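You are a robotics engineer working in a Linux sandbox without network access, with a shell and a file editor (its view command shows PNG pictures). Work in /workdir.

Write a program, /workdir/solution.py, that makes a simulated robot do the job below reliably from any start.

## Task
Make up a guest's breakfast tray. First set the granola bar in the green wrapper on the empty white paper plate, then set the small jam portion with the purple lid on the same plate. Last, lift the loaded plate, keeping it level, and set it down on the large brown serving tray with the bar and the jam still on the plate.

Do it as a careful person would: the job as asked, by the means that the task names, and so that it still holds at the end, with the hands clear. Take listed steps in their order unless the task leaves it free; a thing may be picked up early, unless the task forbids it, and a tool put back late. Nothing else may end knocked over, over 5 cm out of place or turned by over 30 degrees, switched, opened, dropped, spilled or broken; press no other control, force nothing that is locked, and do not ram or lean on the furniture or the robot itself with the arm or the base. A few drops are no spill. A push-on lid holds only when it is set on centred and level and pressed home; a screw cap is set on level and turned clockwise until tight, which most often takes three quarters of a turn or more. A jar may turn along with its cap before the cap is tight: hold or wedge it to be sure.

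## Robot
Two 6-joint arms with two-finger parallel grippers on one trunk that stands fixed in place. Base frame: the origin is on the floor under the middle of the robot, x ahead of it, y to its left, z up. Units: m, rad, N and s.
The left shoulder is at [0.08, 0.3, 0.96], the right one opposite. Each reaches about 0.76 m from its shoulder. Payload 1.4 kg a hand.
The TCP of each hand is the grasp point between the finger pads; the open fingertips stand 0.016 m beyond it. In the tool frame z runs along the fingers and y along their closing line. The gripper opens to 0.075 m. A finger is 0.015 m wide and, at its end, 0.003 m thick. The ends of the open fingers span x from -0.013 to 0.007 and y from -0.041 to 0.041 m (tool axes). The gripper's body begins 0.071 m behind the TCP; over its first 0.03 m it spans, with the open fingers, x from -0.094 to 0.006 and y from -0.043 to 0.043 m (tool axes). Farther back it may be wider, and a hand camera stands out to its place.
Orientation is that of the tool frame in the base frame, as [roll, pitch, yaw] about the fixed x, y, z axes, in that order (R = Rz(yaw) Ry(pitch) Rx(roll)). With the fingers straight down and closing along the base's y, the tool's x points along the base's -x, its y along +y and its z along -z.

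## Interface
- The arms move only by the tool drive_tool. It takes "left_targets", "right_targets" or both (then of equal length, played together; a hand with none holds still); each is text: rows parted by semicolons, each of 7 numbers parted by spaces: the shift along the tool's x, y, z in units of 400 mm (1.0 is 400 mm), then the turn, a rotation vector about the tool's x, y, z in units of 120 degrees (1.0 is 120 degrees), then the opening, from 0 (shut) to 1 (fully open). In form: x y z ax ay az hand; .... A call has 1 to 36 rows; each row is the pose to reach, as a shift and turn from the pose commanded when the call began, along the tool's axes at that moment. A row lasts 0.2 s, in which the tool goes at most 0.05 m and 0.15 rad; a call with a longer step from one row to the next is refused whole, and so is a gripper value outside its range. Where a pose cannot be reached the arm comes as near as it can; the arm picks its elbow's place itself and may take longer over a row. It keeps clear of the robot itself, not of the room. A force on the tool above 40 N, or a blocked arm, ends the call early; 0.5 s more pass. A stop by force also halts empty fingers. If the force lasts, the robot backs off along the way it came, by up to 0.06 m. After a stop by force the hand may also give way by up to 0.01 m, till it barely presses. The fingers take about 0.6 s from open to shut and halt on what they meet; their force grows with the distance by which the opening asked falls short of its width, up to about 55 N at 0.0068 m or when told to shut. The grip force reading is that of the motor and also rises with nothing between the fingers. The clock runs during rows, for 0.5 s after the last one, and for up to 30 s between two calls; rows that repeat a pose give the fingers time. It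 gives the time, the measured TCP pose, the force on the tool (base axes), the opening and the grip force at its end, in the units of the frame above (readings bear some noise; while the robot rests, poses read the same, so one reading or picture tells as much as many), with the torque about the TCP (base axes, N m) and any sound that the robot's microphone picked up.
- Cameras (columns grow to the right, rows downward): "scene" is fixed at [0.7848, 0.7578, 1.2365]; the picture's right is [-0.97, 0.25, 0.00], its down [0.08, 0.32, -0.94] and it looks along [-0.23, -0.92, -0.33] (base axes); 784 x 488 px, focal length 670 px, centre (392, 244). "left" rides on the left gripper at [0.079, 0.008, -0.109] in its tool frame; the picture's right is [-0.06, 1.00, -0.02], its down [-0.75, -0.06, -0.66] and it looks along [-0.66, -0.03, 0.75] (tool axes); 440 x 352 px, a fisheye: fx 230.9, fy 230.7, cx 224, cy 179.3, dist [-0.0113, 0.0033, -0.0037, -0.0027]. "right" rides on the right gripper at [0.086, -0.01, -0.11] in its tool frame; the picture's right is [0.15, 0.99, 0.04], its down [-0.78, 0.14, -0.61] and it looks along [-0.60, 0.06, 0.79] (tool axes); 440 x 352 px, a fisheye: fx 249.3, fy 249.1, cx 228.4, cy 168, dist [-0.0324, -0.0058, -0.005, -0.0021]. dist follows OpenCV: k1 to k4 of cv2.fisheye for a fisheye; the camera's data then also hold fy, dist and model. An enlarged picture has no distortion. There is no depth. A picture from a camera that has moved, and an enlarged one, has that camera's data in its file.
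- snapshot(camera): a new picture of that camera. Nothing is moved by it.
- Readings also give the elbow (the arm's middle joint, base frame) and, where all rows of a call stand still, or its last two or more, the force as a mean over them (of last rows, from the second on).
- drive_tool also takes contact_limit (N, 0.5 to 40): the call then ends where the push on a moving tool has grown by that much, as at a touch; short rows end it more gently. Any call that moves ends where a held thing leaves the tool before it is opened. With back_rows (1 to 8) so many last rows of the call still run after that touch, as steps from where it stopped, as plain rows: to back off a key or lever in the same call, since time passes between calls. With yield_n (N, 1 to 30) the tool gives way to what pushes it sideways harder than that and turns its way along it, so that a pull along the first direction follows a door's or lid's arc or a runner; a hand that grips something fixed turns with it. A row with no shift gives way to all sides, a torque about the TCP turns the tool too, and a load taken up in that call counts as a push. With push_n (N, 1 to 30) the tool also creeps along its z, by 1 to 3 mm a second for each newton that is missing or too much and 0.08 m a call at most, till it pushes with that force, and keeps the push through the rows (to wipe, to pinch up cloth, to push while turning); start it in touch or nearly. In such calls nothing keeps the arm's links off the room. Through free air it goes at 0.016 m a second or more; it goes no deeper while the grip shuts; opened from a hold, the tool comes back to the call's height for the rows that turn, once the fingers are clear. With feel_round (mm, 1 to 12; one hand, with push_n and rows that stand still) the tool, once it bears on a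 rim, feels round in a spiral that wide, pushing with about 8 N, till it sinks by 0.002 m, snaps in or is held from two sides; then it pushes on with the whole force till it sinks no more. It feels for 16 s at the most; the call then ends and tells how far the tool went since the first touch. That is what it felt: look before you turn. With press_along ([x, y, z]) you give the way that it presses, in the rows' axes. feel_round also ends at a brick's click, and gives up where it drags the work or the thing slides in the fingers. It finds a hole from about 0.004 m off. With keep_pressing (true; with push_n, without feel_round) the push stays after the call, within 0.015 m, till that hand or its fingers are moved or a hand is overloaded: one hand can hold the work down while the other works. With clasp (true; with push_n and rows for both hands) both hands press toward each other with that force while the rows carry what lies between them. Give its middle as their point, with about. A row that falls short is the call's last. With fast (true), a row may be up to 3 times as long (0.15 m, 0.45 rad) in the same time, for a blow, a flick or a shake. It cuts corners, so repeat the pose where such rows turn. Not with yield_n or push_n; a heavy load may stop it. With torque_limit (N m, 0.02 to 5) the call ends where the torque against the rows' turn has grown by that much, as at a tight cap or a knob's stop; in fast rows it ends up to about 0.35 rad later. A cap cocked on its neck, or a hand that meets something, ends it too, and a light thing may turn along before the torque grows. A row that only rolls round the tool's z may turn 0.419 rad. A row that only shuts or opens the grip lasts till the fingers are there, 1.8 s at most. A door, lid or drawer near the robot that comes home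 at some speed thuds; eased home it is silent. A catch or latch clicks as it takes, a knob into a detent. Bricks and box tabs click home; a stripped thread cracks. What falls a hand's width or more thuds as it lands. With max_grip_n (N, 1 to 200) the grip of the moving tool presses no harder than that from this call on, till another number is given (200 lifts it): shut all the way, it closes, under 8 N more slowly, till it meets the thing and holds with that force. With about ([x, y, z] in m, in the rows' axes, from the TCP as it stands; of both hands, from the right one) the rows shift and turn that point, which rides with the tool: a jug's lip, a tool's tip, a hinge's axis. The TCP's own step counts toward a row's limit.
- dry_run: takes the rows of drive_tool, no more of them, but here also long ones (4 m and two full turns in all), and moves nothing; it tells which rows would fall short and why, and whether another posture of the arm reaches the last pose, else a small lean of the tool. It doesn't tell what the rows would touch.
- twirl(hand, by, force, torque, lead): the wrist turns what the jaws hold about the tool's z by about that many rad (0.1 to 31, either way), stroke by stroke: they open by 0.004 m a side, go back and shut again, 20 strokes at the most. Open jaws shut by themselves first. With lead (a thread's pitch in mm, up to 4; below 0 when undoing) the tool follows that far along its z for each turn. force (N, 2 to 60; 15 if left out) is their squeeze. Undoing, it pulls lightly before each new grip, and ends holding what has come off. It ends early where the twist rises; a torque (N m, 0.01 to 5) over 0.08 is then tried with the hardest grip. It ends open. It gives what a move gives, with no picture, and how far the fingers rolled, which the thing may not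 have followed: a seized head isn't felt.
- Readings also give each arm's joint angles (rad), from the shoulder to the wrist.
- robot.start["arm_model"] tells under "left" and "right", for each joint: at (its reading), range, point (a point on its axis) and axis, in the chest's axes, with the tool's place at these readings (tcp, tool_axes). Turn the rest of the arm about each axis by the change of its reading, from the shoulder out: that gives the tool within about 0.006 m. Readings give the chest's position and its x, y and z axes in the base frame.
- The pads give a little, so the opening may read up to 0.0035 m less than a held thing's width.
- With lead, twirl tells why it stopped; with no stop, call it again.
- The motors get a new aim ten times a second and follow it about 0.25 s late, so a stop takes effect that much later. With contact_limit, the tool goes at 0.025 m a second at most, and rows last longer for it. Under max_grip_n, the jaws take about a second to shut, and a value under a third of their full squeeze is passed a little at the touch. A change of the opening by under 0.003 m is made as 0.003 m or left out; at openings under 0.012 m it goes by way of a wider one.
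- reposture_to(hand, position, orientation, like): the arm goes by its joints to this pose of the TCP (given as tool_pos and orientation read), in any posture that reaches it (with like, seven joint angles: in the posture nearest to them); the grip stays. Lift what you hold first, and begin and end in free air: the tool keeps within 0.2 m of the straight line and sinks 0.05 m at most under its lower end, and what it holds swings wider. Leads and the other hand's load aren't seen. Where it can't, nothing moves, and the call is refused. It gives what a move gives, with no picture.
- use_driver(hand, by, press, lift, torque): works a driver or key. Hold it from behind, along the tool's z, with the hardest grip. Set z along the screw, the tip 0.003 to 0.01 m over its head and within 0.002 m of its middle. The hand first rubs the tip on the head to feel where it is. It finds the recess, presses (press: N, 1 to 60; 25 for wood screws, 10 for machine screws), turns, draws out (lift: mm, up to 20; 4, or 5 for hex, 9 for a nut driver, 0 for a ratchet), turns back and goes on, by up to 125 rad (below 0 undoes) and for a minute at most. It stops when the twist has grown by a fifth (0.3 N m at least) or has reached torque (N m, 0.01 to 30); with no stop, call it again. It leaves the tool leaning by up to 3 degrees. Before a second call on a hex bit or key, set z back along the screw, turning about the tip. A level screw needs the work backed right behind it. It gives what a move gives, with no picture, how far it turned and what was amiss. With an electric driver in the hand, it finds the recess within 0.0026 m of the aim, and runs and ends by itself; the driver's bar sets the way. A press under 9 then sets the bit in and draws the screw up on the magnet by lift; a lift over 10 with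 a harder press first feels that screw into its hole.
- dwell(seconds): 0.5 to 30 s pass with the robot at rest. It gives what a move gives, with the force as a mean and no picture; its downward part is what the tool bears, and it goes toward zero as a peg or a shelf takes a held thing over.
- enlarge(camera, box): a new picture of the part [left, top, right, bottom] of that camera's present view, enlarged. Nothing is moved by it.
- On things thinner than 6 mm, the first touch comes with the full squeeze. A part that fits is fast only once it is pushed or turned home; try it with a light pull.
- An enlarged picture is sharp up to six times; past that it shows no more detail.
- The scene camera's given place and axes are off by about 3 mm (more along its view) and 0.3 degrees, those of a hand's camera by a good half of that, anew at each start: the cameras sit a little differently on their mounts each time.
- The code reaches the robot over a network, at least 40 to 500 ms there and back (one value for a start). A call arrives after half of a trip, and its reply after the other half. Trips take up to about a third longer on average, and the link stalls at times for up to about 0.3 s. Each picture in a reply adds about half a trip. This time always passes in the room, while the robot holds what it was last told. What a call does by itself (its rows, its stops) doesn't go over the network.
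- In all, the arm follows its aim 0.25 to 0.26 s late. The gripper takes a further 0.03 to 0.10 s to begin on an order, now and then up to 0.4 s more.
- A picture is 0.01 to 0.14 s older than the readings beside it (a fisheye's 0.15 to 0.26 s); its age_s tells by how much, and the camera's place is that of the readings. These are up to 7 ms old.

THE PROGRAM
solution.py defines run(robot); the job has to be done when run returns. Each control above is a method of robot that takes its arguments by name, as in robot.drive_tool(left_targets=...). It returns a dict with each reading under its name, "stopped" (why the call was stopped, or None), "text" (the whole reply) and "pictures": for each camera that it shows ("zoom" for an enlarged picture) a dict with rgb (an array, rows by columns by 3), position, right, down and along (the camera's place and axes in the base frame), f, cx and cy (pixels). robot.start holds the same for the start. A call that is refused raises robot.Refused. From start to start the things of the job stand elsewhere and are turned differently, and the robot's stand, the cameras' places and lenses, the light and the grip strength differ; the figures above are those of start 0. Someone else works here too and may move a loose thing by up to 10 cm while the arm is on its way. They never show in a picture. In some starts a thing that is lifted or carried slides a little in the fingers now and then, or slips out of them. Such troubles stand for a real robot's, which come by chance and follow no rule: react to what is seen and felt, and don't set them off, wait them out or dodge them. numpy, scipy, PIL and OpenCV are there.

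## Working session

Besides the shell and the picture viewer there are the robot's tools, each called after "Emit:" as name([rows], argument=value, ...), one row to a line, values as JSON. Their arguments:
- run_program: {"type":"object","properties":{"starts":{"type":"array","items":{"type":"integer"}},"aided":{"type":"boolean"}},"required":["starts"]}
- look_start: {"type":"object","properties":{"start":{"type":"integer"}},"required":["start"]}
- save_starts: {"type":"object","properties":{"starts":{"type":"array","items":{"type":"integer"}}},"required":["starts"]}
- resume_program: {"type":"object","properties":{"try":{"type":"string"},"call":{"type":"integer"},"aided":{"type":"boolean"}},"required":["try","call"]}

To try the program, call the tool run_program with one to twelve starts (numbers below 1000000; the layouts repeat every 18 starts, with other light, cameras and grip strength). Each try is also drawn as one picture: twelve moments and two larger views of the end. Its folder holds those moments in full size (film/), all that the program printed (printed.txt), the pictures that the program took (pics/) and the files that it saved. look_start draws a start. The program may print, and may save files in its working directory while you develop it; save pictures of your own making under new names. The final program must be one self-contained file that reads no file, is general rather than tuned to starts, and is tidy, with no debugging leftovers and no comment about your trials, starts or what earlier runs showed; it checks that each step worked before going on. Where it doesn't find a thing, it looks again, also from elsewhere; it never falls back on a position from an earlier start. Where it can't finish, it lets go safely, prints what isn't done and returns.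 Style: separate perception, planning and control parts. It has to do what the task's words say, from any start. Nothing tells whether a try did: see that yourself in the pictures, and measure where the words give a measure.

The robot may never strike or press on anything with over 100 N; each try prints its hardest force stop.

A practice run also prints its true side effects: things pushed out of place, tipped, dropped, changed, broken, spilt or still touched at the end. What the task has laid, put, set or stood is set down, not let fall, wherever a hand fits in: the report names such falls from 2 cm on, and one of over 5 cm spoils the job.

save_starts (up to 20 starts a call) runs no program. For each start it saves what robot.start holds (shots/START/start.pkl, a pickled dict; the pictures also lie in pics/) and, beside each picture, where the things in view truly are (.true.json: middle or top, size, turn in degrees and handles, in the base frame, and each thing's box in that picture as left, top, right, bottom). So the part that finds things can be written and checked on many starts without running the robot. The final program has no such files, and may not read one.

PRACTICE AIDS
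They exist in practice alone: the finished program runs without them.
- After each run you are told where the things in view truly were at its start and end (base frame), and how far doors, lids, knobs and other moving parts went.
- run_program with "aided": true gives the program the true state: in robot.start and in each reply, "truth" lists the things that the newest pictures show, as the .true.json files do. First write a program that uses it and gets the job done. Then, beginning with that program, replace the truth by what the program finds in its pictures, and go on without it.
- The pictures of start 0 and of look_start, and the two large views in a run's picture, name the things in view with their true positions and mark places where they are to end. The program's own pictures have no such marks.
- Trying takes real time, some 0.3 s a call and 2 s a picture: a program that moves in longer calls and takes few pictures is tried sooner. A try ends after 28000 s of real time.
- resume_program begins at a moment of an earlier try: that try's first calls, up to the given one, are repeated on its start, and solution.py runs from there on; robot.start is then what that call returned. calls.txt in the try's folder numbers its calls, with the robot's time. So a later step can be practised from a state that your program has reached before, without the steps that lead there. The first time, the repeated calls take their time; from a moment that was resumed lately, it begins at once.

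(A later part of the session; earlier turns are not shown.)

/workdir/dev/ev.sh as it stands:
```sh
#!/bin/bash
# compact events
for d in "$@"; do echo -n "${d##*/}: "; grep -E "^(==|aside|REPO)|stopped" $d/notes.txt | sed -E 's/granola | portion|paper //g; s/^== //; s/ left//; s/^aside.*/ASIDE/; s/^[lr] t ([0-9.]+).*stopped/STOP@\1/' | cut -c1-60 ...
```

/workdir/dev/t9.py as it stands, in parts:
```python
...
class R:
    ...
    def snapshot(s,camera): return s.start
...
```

```bash
cd /workdir/runs/092_start330; ls film; python3 -c "
from PIL import Image
fs=['047_left','050_left','068_left','071_left','074_left','090_left']
ims=[Image.open(f'pics/{f}.png').convert('RGB') for f in fs]
W,H=ims[0].size
M=Image.new('RGB',(W*3,H*2))
for i,im in enumerate(ims): M.paste(im,((i%3)*W,(i//3)*H))
M.save('/workdir/dev/m330.png')"; cat /workdir/dev/src/y_debug.py; cat /workdir/dev/src/d_planning.py
```

```text
00_0s.png
01_7s.png
02_25s.png
03_36s.png
04_46s.png
05_64s.png
06_75s.png
07_94s.png
08_107s.png
09_119s.png
10_144s.png
11_158s.png
import pickle, copy
DEBUG = {"n": 0, "save": True, "ims": [], "lines": []}


def trace(*a):
    line = " ".join(f"{x:.4g}" if isinstance(x, (float, np.floating)) else
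                    np.array2string(x, precision=4, suppress_small=True, max_line_width=300) if isinstance(x, np.ndarray) else str(x) for x in a)
    DEBUG["lines"].append(line)
    if DEBUG["save"]:
        with open("notes.txt", "a") as f:
            print(line, file=f)


def record(world, reader, wanted, ignored, loose):
    im = reader.view.data["rgb"][..., ::-1].copy()
    edge = cv2.morphologyEx(reader.view.hidden, cv2.MORPH_GRADIENT, np.ones((2, 2), np.uint8)) > 0
    im[edge] = (255, 160, 0)
    for s in reader.found:
        px = reader.outline(s, reader.eye.error)
        if s.thing.polarity:
            for u in silhouette(px):
                cv2.circle(im, tuple(int(round(x)) for x in np.clip(u, -999, 2999)), 1, (0, 0, 255), -1)
        else:
            cv2.polylines(im, [cv2.convexHull(np.rint(px).astype(np.int32))], True, (0, 255, 255), 1)
    DEBUG["n"] += 1
    cv2.putText(im, f"{DEBUG['n']} {reader.eye.name}", (4, im.shape[0] - 6), 0, .6, (0, 255, 0), 2)
    trace("LOOK", DEBUG["n"], reader.eye.name, "err", reader.eye.error * [1 / DEG, 1 / DEG, 1e3], "+-", np.sqrt(np.diag(reader.eye.doubt)) * [1 / DEG, 1 / DEG, 1e3],
          *[x for s in reader.found for x in ("|", s.thing.name, (s.state * [1, 1, 1, 1 / DEG, 1, 1 / DEG, 1 / DEG]).round(3))])
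    DEBUG["ims"].append(im)
    if DEBUG["save"]:
        cv2.imwrite(f"look{DEBUG['n']:02d}.jpg", im)
        pickle.dump(dict(pic=reader.view.data, hidden=reader.view.hidden, pivot=reader.pivot, before=DEBUG["before"],
                         after={s.thing.name: s.state for s in reader.found}, error=reader.eye.error,
                         wanted=[t.name for t in wanted], ignored=[t.name for t in ignored], held=loose), open(f"look{DEBUG['n']:02d}.pkl", "wb"))


def tell(robot, tag):
    for t in robot.snapshot(camera="scene").get("truth") or []:
        if t["name"] in ("granola bar", "paper plate", "jam portion"):
            trace("TRUTH", tag, t["name"], t["centre"], "yaw", t["yaw"], "tilt", t["tilt"], t["foot_top_z"])


def watch(robot, tag):
    if robot.start.get("truth"):
        r = robot.snapshot(camera="scene")
        trace("WATCH", tag, *[f"| {t['name'].split()[1][:4]} {t['centre']} y{t['yaw']:.0f} t{t['tilt']}" for t in r.get("truth") or []
                              if t["name"] in ("granola bar", "paper plate", "jam portion", "serving tray")])


def closeup(robot, P, name, half=0.16):
    if not robot.start.get("truth"):
        return
    DEBUG["c"] = DEBUG.get("c", 0) + 1
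    name = f"{DEBUG['c']:02d}{name}"
    v = View(robot.start["pictures"]["scene"])
    u = v.project(P)
    h = v.focal[0] * half / np.linalg.norm(P - v.camera.p) * np.array([1, .62])
    u = np.clip(u, h, v.size - h)
    r = robot.enlarge(camera="scene", box=[int(x) for x in (*(u - h), *(u + h))])
    cv2.imwrite(f"close_{name}.jpg", r["pictures"]["zoom"]["rgb"][..., ::-1])
    trace("TRUTH", name, *[f"| {t['name'].split()[1][:4]} {t['centre']} y{t['yaw']:.0f} t{t['tilt']}" for t in r.get("truth") or []
                           if t["name"] in ("granola bar", "paper plate", "jam portion", "serving tray")])



def _read(self, view, eye, *a, _plain=World.read, **k):
    DEBUG["before"] = copy.deepcopy(dict(counter=self.counter, eye=(eye.name, eye.error, eye.doubt),
                                         things={t.name: (t.state, t.scale_doubt) for t in (self.plate, self.tray, *self.food)}))
    return _plain(self, view, eye, *a, **k)


World.read = _read
# ======================================================================================
# Planning
# ======================================================================================

PAD = np.array([0.0005, 0.0, 0.009])    # where the fingertips meet a low thing, in tool axes
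CARRY_HEIGHT = 0.033                    # just over the rims and the food, so that nothing can fall far
HEADROOM = 0.048                        # how high over a grip the hand has to reach for that
CAMERA_RADIUS = 0.013
LEAST_SLACK = 0.005                     # an elbow that gets straighter than this may snap through
FINGER_SKIN = np.array([[x, y, 0.016 - back]
                        for back in (0, 0.007, 0.015, 0.025, 0.037, 0.05, 0.063)
                        for x in np.linspace(0.007, -0.004 - 0.7 * back, 3)
                        for y in (0, 0.003 + 0.4 * back)])
FINGER_ROOT = np.array([[x, y, z] for x, y in ((0.007, 0.028), (-0.02, 0.028), (-0.05, 0.028), (-0.094, 0.012))
                        for z in (-0.05, -0.065)])
RIM_PITCH = 28 * DEG                    # the slope of the plate's wall, along which the fingers pinch it
LOADED_DROOP = 2 * DEG                  # how far the wrist gives under the plate
LEAST_PITCH = 24 * DEG                  # any flatter, and the wrist would touch down before the plate
RIM_BITE = 0.02
RIM_OPENING = 0.026
RELEASE = 0.011                         # how far the fingers open to let go of food
BARRED = 1000                           # the cost from which a pose is ruled out


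def hand_axes(yaw, lean, side_tilt=0.0):
    """Fingers down and closing across `yaw`, then leaned so that they point along it. Takes stacks."""
    yaw, lean, side_tilt = (np.asarray(a, float)[..., None] for a in (yaw, lean, side_tilt))
    return turn(yaw * UP) @ turn(side_tilt * AHEAD) @ turn(-lean * LEFT) @ FINGERS_DOWN


def grid(*ranges):
    return [a.ravel() for a in np.meshgrid(*ranges, indexing="ij")]


def both_fingers(corners, R, opening):
    """Points of both fingers from the TCP, for stacks of tool axes and openings."""
    one = corners + np.asarray(opening)[..., None, None] / 2 * LEFT
    return np.concatenate([one, one * [1, -1, 1]], axis=-2) @ np.swapaxes(R, -1, -2)


def shortfall(value, wanted):
    """0 where a value has the wanted size, growing to 1 where it is zero."""
    return np.maximum(1 - value / wanted, 0) ** 2


def way_down(landing):
    """The hand poses in which to carry the plate to a landing, and in which to touch down there.

    A plate that has sagged in the pinch is level only with the wrist low: it goes higher, and lands far side first.
    """
    too_flat = max(LEAST_PITCH - np.arcsin(-landing.R[2, 2]), 0)
    return landing.shifted((CARRY_HEIGHT - TRAY_FLOOR + 0.04 * too_flat) * UP), landing.dipped(too_flat, landing.p)


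@dataclass
class Grasp:
    """A hand pose with the opening to come in with. A hold that is not firm only serves to shift a thing."""
    pose: Pose
    opening: float
    held: Pose              # the thing in tool axes, once it is held: x along the fingers, z up
    size: np.ndarray        # its size along those axes
    firm: bool

    @property
    def corners(self):
        return self.size * list(product((-0.5, 0.5), (-0.5, 0.5), (0, 1)))


class Planner:
    """Chooses hand poses for one arm by rating many candidates."""

    def __init__(self, world, kinematics, eye, camera_in_tool):
        self.world, self.kinematics, self.eye, self.camera = world, kinematics, eye, camera_in_tool

    def slack(self, p, R):
        read = self.eye.as_read(Pose(p, R))
        return self.kinematics.slack(read.p, read.R)

    def outward(self, place):
        return bearing(place - self.kinematics.base)

    def lookout(self, yaw, distance=0.42):
        """A high pose from which the hand's camera overlooks the counter in this direction."""
        base = np.array([*self.kinematics.base[:2], self.world.counter + 0.18])
        return Pose(base + distance * heading(yaw), hand_axes(yaw, 32 * DEG))

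    def carried(self, pose, grasp):
        """The pose over this one that holds food at carrying height."""
        lowest = (pose @ grasp.held)(grasp.corners)[:, 2].min()
        return pose.shifted((self.world.counter + CARRY_HEIGHT - lowest) * UP)

    def short_of(self, goal, grasp):
        """From where to look before setting food down. A leaning hand comes more upright, which raises its camera."""
        lean = np.arctan2(span(goal.R[:, 2]), -goal.R[2, 2])
        upright = goal.dipped(np.clip(lean - 30 * DEG, 0, 0.014 / grasp.size[0]), goal.p)
        return self.carried(upright, grasp).shifted(-0.045 * np.cross(goal.R[:, 1], UP))

    def gap(self, points, things):
        """The least distance from each set of points to these things."""
        gaps = [np.ones(points.shape[:-2])]
        for thing in things:
            if thing.state is not None:
                inset = self.world.inset(thing, points)
                top = thing.place[2] + thing.size[2]
                if thing.polarity:
                    top = np.where(inset > 0, self.world.ground(points, [thing]), top)
                apart = np.stack([-inset, points[..., 2] - top], axis=-1)
                gaps.append((span(np.maximum(apart, 0)) + np.minimum(apart.max(axis=-1), 0)).min(axis=-1))
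        return np.min(gaps, axis=0)

    def camera_gap(self, p, R, things):
        lens = (p + R @ self.camera)[:, None]
        return np.minimum(self.gap(lens, things), lens[:, 0, 2] - self.world.counter) - CAMERA_RADIUS

    def lean_for_plate(self):
        """The least lean at which the hand reaches the middle of the plate."""
        leans = np.arange(0, 48, 2) * DEG
        R = hand_axes(self.outward(self.world.plate.place), leans)
        reached = self.slack(self.world.plate.place + 0.012 * UP - R @ PAD, R) > 0.008
        return leans[reached][0] if reached.any() else leans[-1]

    def approach(self, food, present=None):
        """How to lay hands on a piece of food, or None. Prefers the present grasp."""
        far = span(food.place - self.kinematics.base) > 0.63
        grasp = self.pick(food, present and present.pose.R)
        if grasp is None or far and (not grasp.firm or present is not None and present.opening == 0):
            return self.hook(food) or grasp
        return grasp

    def pick(self, food, present=None):
        """The best way to take a piece of food by two opposite sides, or None. Prefers the present tool axes."""
        world = self.world
        size = food.size * food.state[SCALE]
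        quarter, skew, lean, side_tilt, part = grid(
            range(0, 4, 1 if size[0] < FULL_OPENING - 0.015 else 2), np.arange(-45, 46, 5) * DEG,
            np.arange(-18, 52, 3) * DEG, np.array([-5, 0, 5]) * DEG, np.linspace(-0.3, 0.3, 7))
        length, width = size[quarter % 2], size[1 - quarter % 2]
        way, offset = food.state[YAW] + quarter * np.pi / 2, part * length
        R = hand_axes(way + skew, lean, side_tilt)
        p = food.place + offset[:, None] * heading(way) - R @ PAD + 0.008 * UP
        slack = np.minimum(self.slack(p, R), self.slack(p + HEADROOM * UP, R) + 0.012)
        upright = np.maximum(self.lean_for_plate() - lean, 0)
        firm = (upright < 13 * DEG) & (np.abs(part) < 0.21) & (np.abs(skew) < 21 * DEG)
        cost = ((skew / (12 * DEG)) ** 2 + (side_tilt / (4 * DEG)) ** 2 + 6 * shortfall(slack, 0.015)
                + ((lean - 30 * DEG) / (30 * DEG)) ** 2 + (part / 0.2) ** 2 + 1.5 * (quarter % 2)
                + np.where(firm, (offset / 0.012) ** 2 + (upright / (6 * DEG)) ** 2, 12))
        if present is not None:
            cost += np.minimum(angle_between(present, R) / (15 * DEG), 2)
        best = [k for k in np.argsort(cost) if slack[k] > LEAST_SLACK][:1500]
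        if not best:
            return None
        k, play = grid(best, [0.014, 0.026, 0.04])
        p, R, opening = p[k], R[k], np.minimum(width[k] + play, FULL_OPENING)
        fingers = both_fingers(FINGER_SKIN, R, opening)
        p[:, 2] = food.place[2] - fingers[..., 2].min(axis=1)
        fingers += p[:, None]
        others = [t for t in (world.bar, world.jam, world.plate, world.tray) if t is not food and t.state is not None]
        beside = [t for t in others if not (t.polarity and world.inset(t, food.place) > 0)]
        own, near, lens = self.gap(fingers, [food]), self.gap(fingers, beside), self.camera_gap(p, R, others)
        total = (cost[k] + 6 * shortfall(own, 0.012) + 6 * shortfall(near, 0.01) + 6 * shortfall(lens, 0.014)
                 + 10 * play + BARRED * ((own < 0.003) | (lens < 0.003)))
        choice = total.argmin()
        trace("pick", food.name, "cost", total[choice], "skew/lean/side", np.array([skew, lean, side_tilt])[:, k[choice]] / DEG, "off", offset[k[choice]], "need", self.lean_for_plate() / DEG, "slack", slack[k[choice]], "gaps", np.array([own, near, lens])[:, choice].round(3), "open", opening[choice], firm[k[choice]])  #DBG
        if total[choice] >= BARRED:
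            return None
        pose, k = Pose(p[choice], R[choice]), k[choice]
        yaw = way[k] + skew[k]
        squared = Pose(food.place + offset[k] * (heading(way[k]) - heading(yaw)), turn(yaw * UP))
        return Grasp(pose, opening[choice], pose.inverse() @ squared, np.array([length[k], width[k], size[2]]), firm[k])

    def hook(self, food):
        """For food too far off to grasp: the shut fingers on their side, over its far edge or on its top. Or None."""
        size, yaw = food.size * food.state[SCALE], self.outward(food.place)
        lean, beyond = grid(np.arange(41, 66, 2) * DEG, np.arange(-0.05, 0.07, 0.003))
        R = hand_axes(yaw, lean) @ turn(-np.pi / 2 * UP)
        spot = food.place + size[2] * UP + beyond[:, None] * heading(yaw)
        p = spot + 0.003 * UP - R @ FINGERTIP.mean(axis=0)
        slack, inset = self.slack(p, R), self.world.inset(food, spot)
        far_edge = beyond[inset > 0].max()
        cost = (((beyond - far_edge - 0.012) / 0.008) ** 2 + lean / (5 * DEG) + 4 * shortfall(slack, 0.012)
                + BARRED * ((slack < LEAST_SLACK) | ((beyond < 0) & (inset < 0.006))))
        choice = cost.argmin()
        trace("hook", cost[choice], lean[choice] / DEG, beyond[choice] - far_edge, slack[choice])  #DBG
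        if cost[choice] >= BARRED:
            return None
        pose = Pose(p[choice], R[choice])
        return Grasp(pose, 0.0, pose.inverse() @ Pose(food.place, turn(yaw * UP)), size, False)

    def set_aside(self, food, grasp):
        """The hand pose that leaves badly held food on the counter close by, lying handier for the next grasp.

        It comes no nearer to the counter's front edge than it or the plate's middle is already.
        """
        world = self.world
        steps = np.arange(-0.09, 0.091, 0.01)
        dx, dy, part = grid(steps, steps, np.linspace(0, 1, 5))
        shift = np.c_[dx, dy, 0 * dx]
        start = grasp.pose @ grasp.held
        spot = start.p + shift
        swing = wrap(self.outward(food.place) - bearing(start.R[:, 0]))
        R = turn(part[:, None] * swing * UP) @ grasp.pose.R
        p = spot - R @ grasp.held.p
        way = start.p + 0.005 * UP + np.linspace(0.5, 1, 3)[:, None] * shift[:, None]
        room = self.gap(way, {*world.food, world.plate, world.tray} - {food}) - grasp.size[0] / 2
        cost = (((span(spot - self.kinematics.base) - 0.56) / 0.04) ** 2 + (span(shift) / 0.05) ** 2
                + ((1 - part) * swing / (15 * DEG)) ** 2
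                + 20 * shortfall(room, 0.025) + 20 * shortfall(self.slack(p, R), 0.01)
                + BARRED * (spot[:, 0] < min(start.p[0], world.plate.place[0]) - 0.001))
        choice = cost.argmin()
        trace("aside", cost[choice], shift[choice], part[choice] * swing / DEG)  #DBG
        return Pose(p[choice], R[choice])

    def drag(self, food, grasp):
        """The way along which to slide hooked food: into the plate's well, if it lies on its wall."""
        if self.world.lies_on(food, self.world.plate):
            return 0.5 * (self.world.plate.place - food.place) * [1, 1, 0]
        return self.set_aside(food, grasp).p - grasp.pose.p

    def set_down(self, food, grasp, present=None):
        """The hand pose that sets a held piece of food in the plate's well, beside the other piece, or None.

        The first piece goes off the middle to leave room.
        """
        world, plate = self.world, self.world.plate
        other = world.jam if food is world.bar else world.bar
        held, (length, width, _) = grasp.held, grasp.size
        steps = np.arange(-0.048, 0.049, 0.006)
        dx, dy, swing, tip = grid(steps, steps, np.arange(-48, 49, 8) * DEG, np.arange(-3, 16, 3) * DEG)
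        yaw = self.outward(plate.place) + swing
        R = hand_axes(yaw, np.arctan2(-held.R[0, 2], -held.R[2, 2]) + tip)
        spot = plate.place + np.c_[dx, dy, np.full(len(dx), PLATE_FLOOR)]
        p = spot - R @ held.p
        slack = self.slack(p, R)
        keep = (slack > LEAST_SLACK) & (np.hypot(dx, dy) < 0.05)
        if not keep.any():
            return None
        dx, dy, swing, tip, yaw, R, p, slack = (a[keep] for a in (dx, dy, swing, tip, yaw, R, p, slack))
        edge = np.array(list(product(np.linspace(-0.5, 0.5, 5) * length, np.linspace(-0.5, 0.5, 3) * width, [0.005])))
        edge = p[:, None] + held(edge) @ np.swapaxes(R, 1, 2)
        fingers = p[:, None] + both_fingers(FINGER_SKIN, R, width + RELEASE)
        tips = p[:, None] + both_fingers(FINGERTIP, R, width + RELEASE)
        extent = np.maximum(span(edge - plate.place).max(axis=1), span(tips - plate.place).max(axis=1) + 0.012)
        overhang = np.maximum(extent - PLATE_WELL + 0.004, 0)
        near = self.gap(np.concatenate([edge, fingers], axis=1), [other])
        lens = self.camera_gap(p, R, [other, plate, world.tray])
        cost = ((overhang / 0.006) ** 2 + (tip / (5 * DEG)) ** 2 + (swing / (40 * DEG)) ** 2
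                + (dx ** 2 + dy ** 2) / 0.04 ** 2 + 5 * shortfall(slack, 0.015) + 20 * shortfall(near, 0.01)
                + 6 * shortfall(lens, 0.014) + BARRED * (lens < 0.002))
        if other.state is None or world.inset(plate, other.place) < 0:
            cost += 10 * shortfall(np.abs(dy * np.cos(yaw) - dx * np.sin(yaw)), 0.032)
        if present is not None:
            cost += np.minimum(span(p - present.p) / 0.02, 1) + angle_between(present.R, R) / (20 * DEG)
        choice = cost.argmin()
        trace("place", food.name, "cost", cost[choice], "d", np.array([dx, dy])[:, choice], "swing/tip", np.array([swing, tip])[:, choice] / DEG, "slack/over/near/lens", np.array([slack, overhang, near, lens])[:, choice].round(3))  #DBG
        return Pose(p[choice], R[choice]) if cost[choice] < BARRED else None

    def rim_grip(self, present=None):
        """The pose in which the open fingers straddle the plate's rim, and the way in; or None."""
        world, plate = self.world, self.world.plate
        swing, roll = grid(np.arange(-60, 61, 5) * DEG, [-np.pi / 2, np.pi / 2])
        yaw = self.outward(plate.place) + swing
        tilt = turn([*plate.state[TILT_X:], 0])
        inward = heading(yaw) @ tilt.T
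        R = tilt @ hand_axes(yaw, np.pi / 2 - RIM_PITCH) @ turn(roll[:, None] * UP)
        p = plate.place + PLATE_HEIGHT * tilt[:, 2] - PLATE_RADIUS * inward - R @ [-0.002, 0, 0.016 - RIM_BITE]
        fingers = both_fingers(np.concatenate([FINGER_SKIN, FINGER_ROOT]), R, RIM_OPENING)
        lowest = ((p[:, None] + both_fingers(FINGERTIP, R, RIM_OPENING) - plate.place) @ tilt[:, 2]).min(axis=1)
        p += (0.003 - lowest)[:, None] * tilt[:, 2]
        slack = np.minimum(self.slack(p + HEADROOM * UP, R), self.slack(p - 0.05 * inward, R))
        way_in = np.concatenate([(p - back * inward)[:, None] + fingers for back in (0, 0.02, 0.04)], axis=1)
        near = self.gap(way_in, [world.tray])
        food = self.gap(p[:, None] + fingers - 0.01 * UP, [world.bar, world.jam])
        cost = ((swing / (40 * DEG)) ** 2 + (yaw / (40 * DEG)) ** 2 + 5 * shortfall(slack, 0.02)
                + 8 * shortfall(near, 0.012) + 8 * shortfall(food, 0.008) + BARRED * (slack < LEAST_SLACK))
        if present is not None:
            cost += angle_between(present, R) / (15 * DEG)
        choice = cost.argmin()
        trace("rim", cost[choice], "yaw/roll", np.array([yaw, roll])[:, choice] / DEG, np.array([slack, near, food])[:, choice])  #DBG
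        return (Pose(p[choice], R[choice]), inward[choice]) if cost[choice] < BARRED else None

    def landing(self, held, present=None):
        """The hand pose that sets the held plate level on the tray with the fingers clear of its rim, or None.

        `held` is the plate's pose in tool axes.
        """
        tray = self.world.tray
        steps = np.arange(-0.08, 0.081, 0.008)
        dx, dy, swing = grid(steps, steps, np.arange(-60, 61, 5) * DEG)
        yaw = self.outward(tray.place) + swing
        R = turn(yaw[:, None] * UP) @ turn(-LOADED_DROOP * LEFT) @ turn(-bearing(held.R[2]) * UP) @ held.R.T
        spot = tray.place + np.c_[dx, dy, np.full(len(dx), TRAY_FLOOR)]
        p = spot - R @ held.p
        slack = np.minimum(self.slack(p + HEADROOM * UP, R), self.slack(p - 0.04 * R[:, :, 2], R))
        room = self.world.inset(tray, spot) - PLATE_RADIUS
        fingers = p[:, None] + both_fingers(np.concatenate([FINGER_SKIN, FINGER_ROOT]), R, RIM_OPENING)
        low = fingers[..., 2] < tray.place[2] + tray.size[2] + 0.002
        inside = np.where(low, self.world.inset(tray, fingers) - TRAY_WALL / 2, 1).min(axis=1)
        cost = ((dx ** 2 + dy ** 2) / 0.025 ** 2 + (swing / (40 * DEG)) ** 2 + 5 * shortfall(slack, 0.02)
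                + 30 * shortfall(room, 0.035) + np.minimum(2 * shortfall(inside, 0.01), 2)
                + BARRED * ((slack < LEAST_SLACK) | (room < 0.005)))
        if present is not None:
            cost += np.minimum(span(p - present.p) / 0.02, 1) + angle_between(present.R, R) / (40 * DEG)
        choice = cost.argmin()
        trace("landing", cost[choice], np.array([dx, dy, slack, room, inside])[:, choice], swing[choice] / DEG)  #DBG
        return Pose(p[choice], R[choice]) if cost[choice] < BARRED else None
```

View /workdir/dev/m330.png

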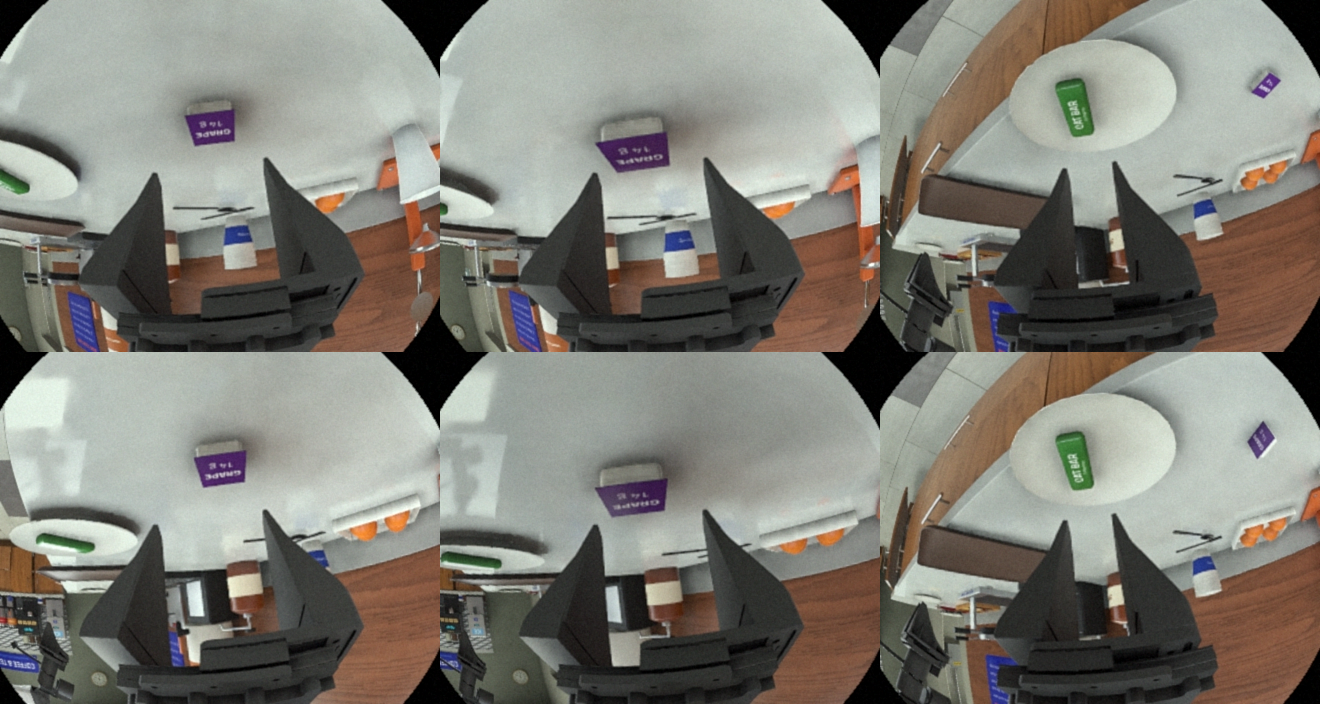

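```bash
cd /workdir/dev; cat > peek.py <<'EOF'
import cv2, numpy as np
def run(robot):
    s = robot.start
    print(s["text"][:1500])
    r = robot.snapshot(camera="scene")
    for t in r.get("truth") or []:
        if t["name"] == "jam portion":
            print(t)
            b = t["box"] if "box" in t else None
    p = r["pictures"]["scene"]
    P = np.array(s["left_tool_pos"]) - np.array(p["position"])
    u = np.array([P @ p["right"], P @ p["down"]]) / (P @ p["along"]) * p["f"] + [p["cx"], p["cy"]]
    h = np.array([90, 56])
    u = np.clip(u, h, np.array([784, 488]) - h)
    z = robot.enlarge(camera="scene", box=[int(x) for x in (*(u - h), *(u + h))])
    cv2.imwrite("zoom.png", z["pictures"]["zoom"]["rgb"][..., ::-1])
    cv2.imwrite("hand.png", robot.snapshot(camera="left")["pictures"]["left"]["rgb"][..., ::-1])
EOF
cp peek.py ../solution.py
```

```text
(no output)
```

Emit:
resume_program(try="092_start330", call=49, aided=true)

```text
start 330: the program ran to its end; ended at 77 s after 3 calls; force stops 0; side effects: top jam is still touched; picture: runs/093_start330/film.png
truly, at the start (base frame, m): granola bar middle [0.543, 0.289, 0.869], turned 173.0 degrees; paper plate middle [0.553, 0.086, 0.87], turned -5.0 degrees; jam portion middle [0.664, 0.33, 0.868], turned -116.0 degrees; serving tray middle [0.68, -0.353, 0.87], turned 14.0 degrees; upper cutlery drawer middle [0.713, -0.412, 0.651], slid to 0.0 (shut 0.0, open 0.42)
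truly, at the end (base frame, m): granola bar middle [0.545, 0.065, 0.875], turned 153.0 degrees; paper plate middle [0.553, 0.086, 0.87], turned -5.0 degrees; jam portion middle [0.667, 0.337, 0.868], turned -116.0 degrees; serving tray middle [0.68, -0.353, 0.87], turned 14.0 degrees; plastic cup middle [0.83, 0.545, 0.907], turned 93.0 degrees; plastic spoon middle [0.959, 0.138, 0.864], turned 35.0 degrees; orange half middle [1.036, 0.316, 0.885], turned -104.0 degrees; orange half middle [1.051, 0.403, 0.885], turned -98.0 degrees; citrus tray middle [1.086, 0.351, 0.874], turned -100.0 degrees; crockery cupboard door middle [0.508, 0.302, 0.477], turned to 0.0 degrees (shut 0.0, open 100.0); plastic fork middle [1.06, 0.133, 0.863], turned 94.0 degrees
truly, parts that move: upper cutlery drawer slides from 0 (shut) to 420 (open) mm: 0 at the start, 0 to 0 on the way, 0 at the end; crockery cupboard door turns from 0 (shut) to 100 (open) degrees: 0 at the start, 0 to 0 on the way, 0 at the end
t: 75.3
left_tool_pos: [0.6615, 0.3392, 0.8831]
left_orientation: [-3.098, 0.723, 2.763]
left_force: [2.4, 0.7, 2.9]
left_mean force: [3.12, 1.35, 2.54]
left_wrist_torque: [-0.09, 0.17, -0.06]
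left_gripper_width: 0.0333
left_finger_force: 6.9
left_joint angles: [-0.14, 0.998, 0.0, 0.84, 0.668, 1.197, -0.41]
left_elbow: [0.3, 0.3329, 1.103]
right_tool_pos: [0.4808, -0.3005, 1.0421]
right_orientation: [3.138, 0.543, 3.14]
right_force: [3.5, -0.7, 1.0]
right_mean force: [2.91, -0.47, 0.83]
right_wrist_torque: [0.01, 0.02, 0.02]
right_gripper_width: 0.0261
right_finger_force: 0.1
right_joint angles: [-0.002, 0.262, 0.0, 1.326, 1.011, 1.567, -0.002]
right_elbow: [0.1482, -0.3, 1.2148]
left joints allow a turn about the tool's z of: [1.571, -2.443]
chest position: [0.0, 0.0001, 0.9599]
chest axes: [[1.0, 0.0, 0.0001], [0.0, 1.0, 0.0], [-0.0001, 0.0, 1.0]]
{'name': 'jam portion', 'centre': [0.667, 0.337, 0.868], 'size': [0.034, 0.045, 0.014], 'yaw': -116.0, 'tilt': 0, 'foot_top_z': [0.861, 0.876]}
```

Emit:
resume_program(try="092_start330", call=50, aided=true)

```text
start 330: the program ran to its end; ended at 79 s after 3 calls; force stops 0; side effects: top jam is still touched; picture: runs/094_start330/film.png
truly, at the start (base frame, m): granola bar middle [0.543, 0.289, 0.869], turned 173.0 degrees; paper plate middle [0.553, 0.086, 0.87], turned -5.0 degrees; jam portion middle [0.664, 0.33, 0.868], turned -116.0 degrees; serving tray middle [0.68, -0.353, 0.87], turned 14.0 degrees; upper cutlery drawer middle [0.713, -0.412, 0.651], slid to 0.0 (shut 0.0, open 0.42)
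truly, at the end (base frame, m): granola bar middle [0.545, 0.065, 0.875], turned 153.0 degrees; paper plate middle [0.553, 0.086, 0.87], turned -5.0 degrees; jam portion middle [0.664, 0.337, 0.917], turned -116.0 degrees; serving tray middle [0.68, -0.353, 0.87], turned 14.0 degrees; plastic cup middle [0.83, 0.545, 0.907], turned 93.0 degrees; plastic spoon middle [0.959, 0.138, 0.864], turned 35.0 degrees; orange half middle [1.036, 0.316, 0.885], turned -104.0 degrees; orange half middle [1.051, 0.403, 0.885], turned -98.0 degrees; citrus tray middle [1.086, 0.351, 0.874], turned -100.0 degrees
truly, parts that move: upper cutlery drawer slides from 0 (shut) to 420 (open) mm: 0 at the start, 0 to 0 on the way, 0 at the end; crockery cupboard door turns from 0 (shut) to 100 (open) degrees: 0 at the start, 0 to 0 on the way, 0 at the end
t: 77.5
left_tool_pos: [0.6588, 0.3391, 0.932]
left_orientation: [-3.094, 0.716, 2.766]
left_force: [-4.2, -1.0, -0.5]
left_wrist_torque: [-0.02, -0.01, -0.01]
left_gripper_width: 0.0333
left_finger_force: 6.8
left_joint angles: [-0.14, 1.023, 0.0, 0.593, 0.897, 1.197, -0.41]
left_elbow: [0.3032, 0.3339, 1.0971]
right_tool_pos: [0.4807, -0.3005, 1.0421]
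right_orientation: [3.138, 0.543, 3.14]
right_force: [2.4, -1.0, 1.0]
right_wrist_torque: [0.05, 0.04, 0.02]
right_gripper_width: 0.0261
right_finger_force: 0.1
right_joint angles: [-0.002, 0.262, 0.0, 1.326, 1.011, 1.567, -0.002]
right_elbow: [0.148, -0.3001, 1.2149]
left joints allow a turn about the tool's z of: [1.571, -2.443]
chest position: [0.0001, 0.0001, 0.9599]
chest axes: [[1.0, 0.0, 0.0], [0.0, 1.0, 0.0], [0.0, 0.0, 1.0]]
{'name': 'jam portion', 'centre': [0.664, 0.337, 0.917], 'size': [0.034, 0.045, 0.014], 'yaw': -116.0, 'tilt': 0, 'foot_top_z': [0.91, 0.924]}
```

Emit:
resume_program(try="092_start330", call=66, aided=true)

```text
start 330: the program ran to its end; ended at 103 s after 3 calls; force stops 0; side effects: top jam is still touched; picture: runs/095_start330/film.png
truly, at the start (base frame, m): granola bar middle [0.543, 0.289, 0.869], turned 173.0 degrees; paper plate middle [0.553, 0.086, 0.87], turned -5.0 degrees; jam portion middle [0.664, 0.33, 0.868], turned -116.0 degrees; serving tray middle [0.68, -0.353, 0.87], turned 14.0 degrees; upper cutlery drawer middle [0.713, -0.412, 0.651], slid to 0.0 (shut 0.0, open 0.42)
truly, at the end (base frame, m): granola bar middle [0.545, 0.065, 0.875], turned 153.0 degrees; paper plate middle [0.553, 0.086, 0.87], turned -5.0 degrees; jam portion middle [0.666, 0.322, 0.868], turned -138.0 degrees; serving tray middle [0.68, -0.353, 0.87], turned 14.0 degrees; plastic cup middle [0.83, 0.545, 0.907], turned 93.0 degrees; plastic spoon middle [0.959, 0.138, 0.864], turned 35.0 degrees; orange half middle [1.036, 0.316, 0.885], turned -104.0 degrees; orange half middle [1.051, 0.403, 0.885], turned -98.0 degrees; crockery cupboard door middle [0.508, 0.302, 0.477], turned to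 0.0 degrees (shut 0.0, open 100.0); citrus tray middle [1.086, 0.351, 0.874], turned -100.0 degrees
truly, parts that move: upper cutlery drawer slides from 0 (shut) to 420 (open) mm: 0 at the start, 0 to 0 on the way, 0 at the end; crockery cupboard door turns from 0 (shut) to 100 (open) degrees: 0 at the start, 0 to 0 on the way, 0 at the end
t: 101.8
left_tool_pos: [0.6482, 0.34, 0.8847]
left_orientation: [-3.103, 0.749, 2.457]
left_force: [-4.2, -1.1, 0.4]
left_mean force: [-3.49, -0.41, -0.14]
left_wrist_torque: [-0.02, 0.02, -0.04]
left_gripper_width: 0.0339
left_finger_force: 8.4
left_joint angles: [-0.18, 1.054, 0.0, 0.714, 0.857, 0.998, -0.723]
left_elbow: [0.306, 0.3449, 1.09]
right_tool_pos: [0.4808, -0.3005, 1.0421]
right_orientation: [3.138, 0.543, 3.14]
right_force: [3.5, -0.7, 1.0]
right_mean force: [2.9, -0.47, 0.83]
right_wrist_torque: [0.01, 0.02, 0.02]
right_gripper_width: 0.0261
right_finger_force: 0.1
right_joint angles: [-0.002, 0.262, 0.0, 1.326, 1.011, 1.567, -0.002]
right_elbow: [0.1482, -0.3, 1.2148]
left joints allow a turn about the tool's z of: [1.222, -0.524]
chest position: [0.0001, 0.0001, 0.9599]
chest axes: [[1.0, 0.0, 0.0], [0.0, 1.0, 0.0], [0.0, 0.0, 1.0]]
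{'name': 'jam portion', 'centre': [0.666, 0.322, 0.868], 'size': [0.034, 0.045, 0.014], 'yaw': -138.0, 'tilt': 0, 'foot_top_z': [0.861, 0.876]}
```

Emit:
resume_program(try="092_start330", call=67, aided=true)

```text
start 330: the program ran to its end; ended at 105 s after 3 calls; force stops 0; side effects: top jam is still touched; picture: runs/096_start330/film.png
truly, at the start (base frame, m): granola bar middle [0.543, 0.289, 0.869], turned 173.0 degrees; paper plate middle [0.553, 0.086, 0.87], turned -5.0 degrees; jam portion middle [0.664, 0.33, 0.868], turned -116.0 degrees; serving tray middle [0.68, -0.353, 0.87], turned 14.0 degrees; upper cutlery drawer middle [0.713, -0.412, 0.651], slid to 0.0 (shut 0.0, open 0.42)
truly, at the end (base frame, m): granola bar middle [0.545, 0.065, 0.875], turned 153.0 degrees; paper plate middle [0.553, 0.086, 0.87], turned -5.0 degrees; jam portion middle [0.661, 0.321, 0.907], turned -138.0 degrees; serving tray middle [0.68, -0.353, 0.87], turned 14.0 degrees; plastic cup middle [0.83, 0.545, 0.907], turned 93.0 degrees; plastic spoon middle [0.959, 0.138, 0.864], turned 35.0 degrees; orange half middle [1.036, 0.316, 0.885], turned -104.0 degrees; orange half middle [1.051, 0.403, 0.885], turned -98.0 degrees; citrus tray middle [1.086, 0.351, 0.874], turned -100.0 degrees
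truly, parts that move: upper cutlery drawer slides from 0 (shut) to 420 (open) mm: 0 at the start, 0 to 0 on the way, 0 at the end; crockery cupboard door turns from 0 (shut) to 100 (open) degrees: 0 at the start, 0 to 0 on the way, 0 at the end
t: 103.8
left_tool_pos: [0.6427, 0.3394, 0.924]
left_orientation: [-3.096, 0.746, 2.463]
left_force: [-4.2, -1.3, -1.1]
left_wrist_torque: [0.02, -0.02, -0.02]
left_gripper_width: 0.0339
left_finger_force: 8.2
left_joint angles: [-0.18, 1.063, 0.0, 0.538, 1.031, 0.998, -0.723]
left_elbow: [0.3072, 0.3449, 1.0881]
right_tool_pos: [0.4807, -0.3005, 1.0421]
right_orientation: [3.138, 0.543, 3.14]
right_force: [2.3, -1.0, 1.0]
right_wrist_torque: [0.05, 0.04, 0.02]
right_gripper_width: 0.0261
right_finger_force: 0.1
right_joint angles: [-0.002, 0.262, 0.0, 1.326, 1.011, 1.567, -0.002]
right_elbow: [0.148, -0.3001, 1.2149]
left joints allow a turn about the tool's z of: [1.222, -0.175]
chest position: [0.0001, 0.0001, 0.9599]
chest axes: [[1.0, 0.0, 0.0], [0.0, 1.0, 0.0], [0.0, 0.0, 1.0]]
{'name': 'jam portion', 'centre': [0.661, 0.321, 0.907], 'size': [0.034, 0.045, 0.014], 'yaw': -138.0, 'tilt': 0, 'foot_top_z': [0.9, 0.914]}
```

```bash
cd /workdir; cp dev/final_v3.py solution.py; ls -dt runs/* | head -5
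```

```text
runs/096_start330
runs/095_start330
runs/094_start330
runs/093_start330
runs/092_start326
```

```bash
cd /workdir; cp dev/peek.py solution.py; cd dev; n=0; for d in ../runs/0[4-8]*; do [ -f $d/notes.txt ] && [ ! -f $d/log.pkl ] && ./ev.sh $d; done > all_ev.txt; wc -l all_ev.txt; grep -c STOP all_ev.txt; grep STOP all_ev.txt | cut -c1-330 | tail -70
```

```text
75 all_ev.txt
17
041_start123: bar;STOP@35.6 in row 6 (left hand): the held thing the tool; the;bar;put bar;STOP@68 in row 18 (left hand): the held thing the tool; the ;jam;put jam;plate right;put plate;
041_start40: bar;STOP@35.1 in row 5 (left hand): the held thing the tool; the;bar;put bar;jam;put jam;plate right;put plate;
044_start128: bar;put bar;STOP@39.3 in row 9 (left hand): the held thing the tool; the;bar;put bar;STOP@81.7 in row 8 (left hand): the held thing the tool; the;jam;put jam;plate right;put plate;
044_start129: bar;STOP@38.9 in row 7 (left hand): the held thing the tool; the;bar;put bar;jam;put jam;plate right;put plate;
044_start41: bar;put bar;jam;ASIDE;jam;STOP@100 in row 6 (left hand): the held thing the tool; the ;jam;put jam;plate right;put plate;
044_start43: bar;put bar;jam;STOP@83.9 in row 7 (left hand): the held thing the tool; the;jam;put jam;plate right;put plate;
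053_start137: bar;STOP@35.6 in row 7 (left hand): the held thing the tool; the;bar;put bar;jam;put jam;plate right;put plate;
053_start140: bar;STOP@40 in row 7 (left hand): the held thing the tool; the c;bar;put bar;jam;put jam;plate right;put plate;
053_start149: bar;STOP@31.6 in row 6 (left hand): the held thing the tool; the;bar;put bar;jam;ASIDE;jam;put jam;plate right;put plate;
073_start128: bar;put bar;jam;STOP@73.5 in row 6 (left hand): the held thing the tool; the;jam;put jam;plate right;put plate;
073_start129: bar;STOP@38.4 in row 7 (left hand): the held thing the tool; the;bar;put bar;jam;put jam;plate right;put plate;
073_start216: bar;put bar;jam;STOP@140.5 in row 7 (left hand): the held thing the tool; th;jam;put jam;plate right;put plate;
078_start149: bar;STOP@31.7 in row 7 (left hand): the held thing the tool; the;bar;STOP@57.3 in row 7 (left hand): the held thing the tool; the;bar;put bar;jam;ASIDE;jam;ASIDE;jam;put jam;plate right;
081_start28: bar;put bar;jam;put jam;STOP@90.3 in row 9 (left hand): the held thing the tool; the;jam;put jam;plate right;put plate;
082_start130: bar;put bar;STOP@39.5 in row 9 (left hand): the held thing the tool; the;bar;put bar;jam;put jam;
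082_start216: bar;put bar;jam;STOP@98 in row 7 (left hand): the held thing the tool; the c;jam;put jam;ASIDE;jam;put jam;plate right;put plate;BACK;plate right;put plate;BACK;plate right;put plate;BACK;plate right;put plate;
082_start28: bar;put bar;STOP@40.2 in row 10 (left hand): the held thing the tool; th;bar;put bar;jam;put jam;plate right;put plate;BACK;plate right;put plate;BACK;plate right;put plate;BACK;plate right;put plate;
```

Emit:
resume_program(try="092_start330", call=68, aided=true)

```text
start 330: the program ran to its end; ended at 107 s after 3 calls; force stops 0; side effects: none; picture: runs/097_start330/film.png
truly, at the start (base frame, m): granola bar middle [0.543, 0.289, 0.869], turned 173.0 degrees; paper plate middle [0.553, 0.086, 0.87], turned -5.0 degrees; jam portion middle [0.664, 0.33, 0.868], turned -116.0 degrees; serving tray middle [0.68, -0.353, 0.87], turned 14.0 degrees; upper cutlery drawer middle [0.713, -0.412, 0.651], slid to 0.0 (shut 0.0, open 0.42)
truly, at the end (base frame, m): granola bar middle [0.545, 0.065, 0.875], turned 153.0 degrees; paper plate middle [0.553, 0.086, 0.87], turned -5.0 degrees; jam portion middle [0.663, 0.322, 0.868], turned -139.0 degrees; serving tray middle [0.68, -0.353, 0.87], turned 14.0 degrees; plastic cup middle [0.83, 0.545, 0.907], turned 93.0 degrees; plastic spoon middle [0.959, 0.138, 0.864], turned 35.0 degrees; orange half middle [1.036, 0.316, 0.885], turned -104.0 degrees; orange half middle [1.051, 0.403, 0.885], turned -98.0 degrees; citrus tray middle [1.086, 0.351, 0.874], turned -100.0 degrees
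truly, parts that move: upper cutlery drawer slides from 0 (shut) to 420 (open) mm: 0 at the start, 0 to 0 on the way, 0 at the end; crockery cupboard door turns from 0 (shut) to 100 (open) degrees: 0 at the start, 0 to 0 on the way, 0 at the end
t: 105.3
left_tool_pos: [0.642, 0.3395, 0.918]
left_orientation: [-3.092, 0.744, 2.466]
left_force: [0.9, -0.2, -0.4]
left_mean force: [1.31, 0.57, -0.78]
left_wrist_torque: [0.04, 0.03, -0.02]
left_gripper_width: 0.0627
left_finger_force: 0.1
left_joint angles: [-0.182, 1.052, 0.0, 0.581, 1.004, 0.998, -0.723]
left_elbow: [0.305, 0.3449, 1.091]
right_tool_pos: [0.4808, -0.3005, 1.0421]
right_orientation: [3.138, 0.543, 3.14]
right_force: [3.5, -0.7, 1.0]
right_mean force: [2.86, -0.47, 0.76]
right_wrist_torque: [0.01, 0.02, 0.02]
right_gripper_width: 0.0261
right_finger_force: 0.1
right_joint angles: [-0.002, 0.262, 0.0, 1.326, 1.011, 1.567, -0.002]
right_elbow: [0.1482, -0.3, 1.2148]
left joints allow a turn about the tool's z of: [1.222, -0.175]
chest position: [0.0001, 0.0001, 0.9599]
chest axes: [[1.0, 0.0, 0.0], [0.0, 1.0, 0.0], [0.0, 0.0, 1.0]]
{'name': 'jam portion', 'centre': [0.663, 0.322, 0.868], 'size': [0.034, 0.045, 0.014], 'yaw': -139.0, 'tilt': 0, 'foot_top_z': [0.861, 0.876]}
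```

```bash
cd /workdir; cp dev/final_v3.py solution.py
```

```text
(no output)
```

```bash
cd /workdir/runs/092_start330; python3 -c "
from PIL import Image
im=Image.open('film/08_107s.png'); print(im.size)
W,H=im.size
im.crop((int(W*.3),int(H*.4),int(W*.7),int(H*.95))).resize((1000,860),Image.LANCZOS).save('/workdir/dev/m330.png')"; cd /workdir/runs; grep -h -B3 -A3 "stopped" 044_start43/notes.txt 073_start128/notes.txt 081_start28/notes.txt 044_start41/notes.txt | cut -c1-330
```

```text
(640, 400)
l t 77.4 true [0.589  0.2486 0.8789] lag [0.9 1.2 6.2] F [-1.9  0.6  1.9] elb 1.59 1.59 w 0.0607 0
TRUTH 04down | bar [0.613, -0.012, 0.873] y150 t0 | plat [0.628, 0.008, 0.868] y100 t0 | port [0.586, 0.248, 0.866] y-116 t0 | tray [0.73, -0.358, 0.868] y90 t0
l t 80.6 true [0.5892 0.2487 0.8778] lag [1.1 1.3 6.1] F [-0.9  0.5  1.5] elb 1.59 1.59 w 0.0315 4.3
l t 83.9 true [0.5851 0.2494 0.9123] lag [ -2.3   0.9 -10. ] F [-4.8  0.5 -0.8] elb 1.484 1.47 w 0.0037 0.1 stopped: stopped in row 7 (left hand): the held thing left the tool; the commanded pose is now the measured one
l t 85.4 true [0.5852 0.2508 0.9126] lag [0.1 1.4 0.3] F [-0.6  0.8  0.2] elb 1.484 1.48 w 0.061 0.1
l t 86.7 true [0.585  0.2499 0.9502] lag [ -0.1   0.5 -10.2] F [-1.4 -0.4 -2.6] elb 1.342 1.34 w 0.061 0
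l t 89 true [0.4348 0.1077 1.0345] lag [ 2.3  1.4 -6.2] F [ 1.2 -0.1 -2.1] elb 1.396 1.4 w 0.0299 0
--
l t 68.4 true [0.6743 0.1017 0.8882] lag [1.4 2.4 1.9] F [ 2.6 -0.9  1.3] elb 0.665 0.67 w 0.0625 0.1
TRUTH 04down | bar [0.616, -0.061, 0.874] y138 t0 | plat [0.635, -0.051, 0.869] y11 t0 | port [0.672, 0.099, 0.867] y-32 t0 | tray [0.739, -0.441, 0.869] y-92 t0
l t 71.3 true [0.6751 0.1013 0.8822] lag [2.2 2.  1.3] F [ 5.7 -1.2  0.4] elb 0.674 0.67 w 0.0448 6.8
l t 73.5 true [0.6729 0.1046 0.9235] lag [ 2.5  1.7 -3.4] F [11.1 -2.9  1.3] elb 0.508 0.53 w 0.0318 0 stopped: stopped in row 6 (left hand): the held thing left the tool; the commanded pose is now the measured one
l t 74.7 true [0.6715 0.1043 0.9199] lag [-0.9 -0.4 -3.6] F [-2.3  1.2 -0.4] elb 0.517 0.53 w 0.0636 0
l t 75.9 true [0.6572 0.1081 0.9638] lag [ 1.2 -1.1 -5.8] F [13.4 -2.9  2.6] elb 0.536 0.53 w 0.0636 0.1
l t 78.5 true [0.4208 0.0768 1.0436] lag [ 3.5 -2.4 -2.4] F [ 5.7 -2.9  3. ] elb 1.314 1.32 w 0.0326 0.1
--
TRUTH 05held | bar [0.548, 0.033, 0.875] y157 t0 | plat [0.532, 0.009, 0.87] y1 t0 | port [0.52, 0.194, 0.902] y-114 t2 | tray [0.692, -0.327, 0.87] y78 t0
== put jam portion
place jam portion cost 0.9104 d [-0.012 -0.03 ] swing/tip [16.  0.] slack/over/near/lens [0.039 0.002 0.011 0.053]
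l t 90.3 true [0.4814 0.0375 0.9368] lag [10.9 42.5  5.1] F [ 2.9 -2.3  0.4] elb 1.358 1.23 w 0.0003 0 stopped: stopped in row 9 (left hand): the held thing left the tool; the commanded pose is now the measured one
l t 91.5 true [0.4815 0.0378 0.9637] lag [ 0.1  0.3 -5.7] F [-1.9  1.4 -2.2] elb 1.244 1.24 w 0.0003 0
l t 93.1 true [0.4271 0.0889 1.0467] lag [ 3.4 -0.7 -2.7] F [ 6.3 -5.2  5. ] elb 1.388 1.39 w 0.0262 0
plate shown 1 traced 0.6653 merit 0.3153 [0.5312 0.0102]
--
l t 94.4 true [0.6652 0.1583 0.8758] lag [-0.  -2.9  1.4] F [-6.3  2.2 -0.4] elb 0.684 0.68 w 0.0631 0.1
TRUTH 06down | bar [0.582, -0.036, 0.871] y-30 t0 | plat [0.596, -0.014, 0.866] y-13 t0 | port [0.671, 0.159, 0.865] y118 t0 | tray [0.635, -0.419, 0.867] y12 t0
l t 98 true [0.6659 0.1598 0.8811] lag [ 0.7 -1.4  5.4] F [-6.6  2.8 -0.3] elb 0.667 0.68 w 0.0338 5.4
l t 100 true [0.6614 0.1587 0.9136] lag [-0.3 -0.2 -5.4] F [-1.7  1.5  0.7] elb 0.52 0.52 w 0.0209 0 stopped: stopped in row 6 (left hand): the held thing left the tool; the commanded pose is now the measured one
l t 101.2 true [0.6612 0.1595 0.9096] lag [-0.2  0.8 -4. ] F [-1.9  1.4 -1.2] elb 0.534 0.52 w 0.0623 0
l t 102.4 true [0.6442 0.1654 0.9506] lag [  0.2   0.5 -11.5] F [-0.9  1.8 -1.8] elb 0.531 0.52 w 0.0623 0
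l t 105.5 true [0.423  0.0827 1.0326] lag [ 4.5  1.6 -5.5] F [ 2.1 -1.  -0.5] elb 1.377 1.38 w 0.0255 0.1
```

View /workdir/dev/m330.png

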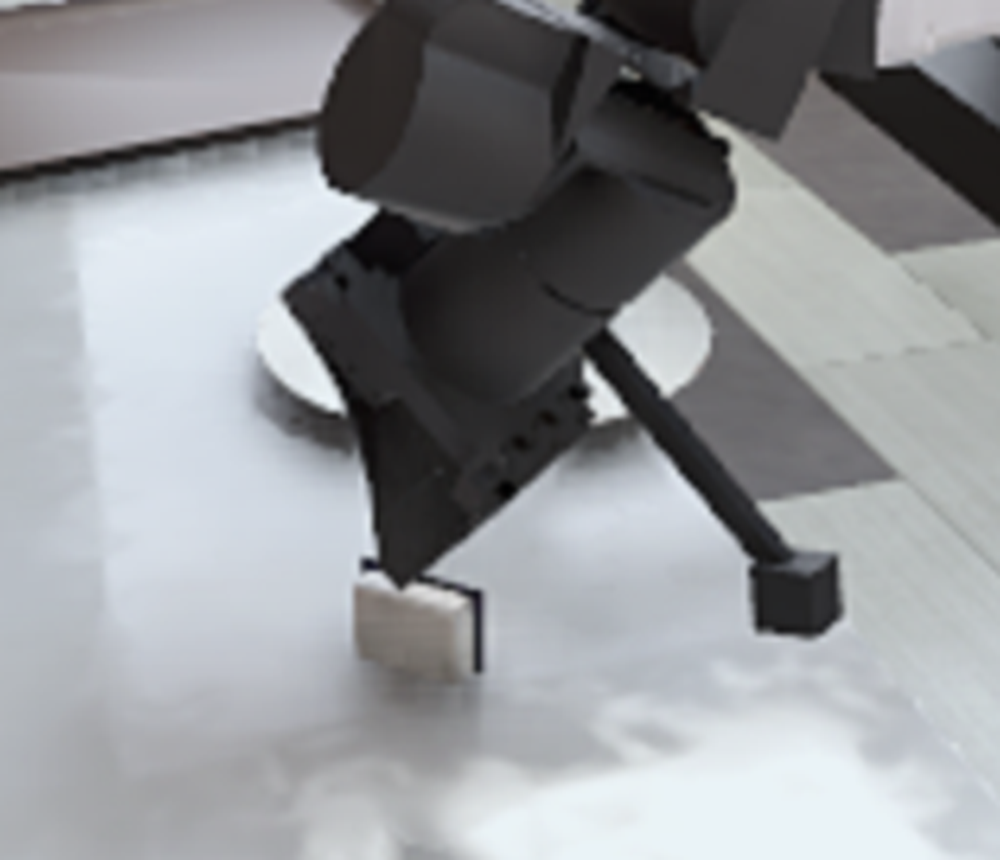

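```bash
cd /workdir; cmp dev/final_v3.py solution.py && echo same
```

```text
same
```

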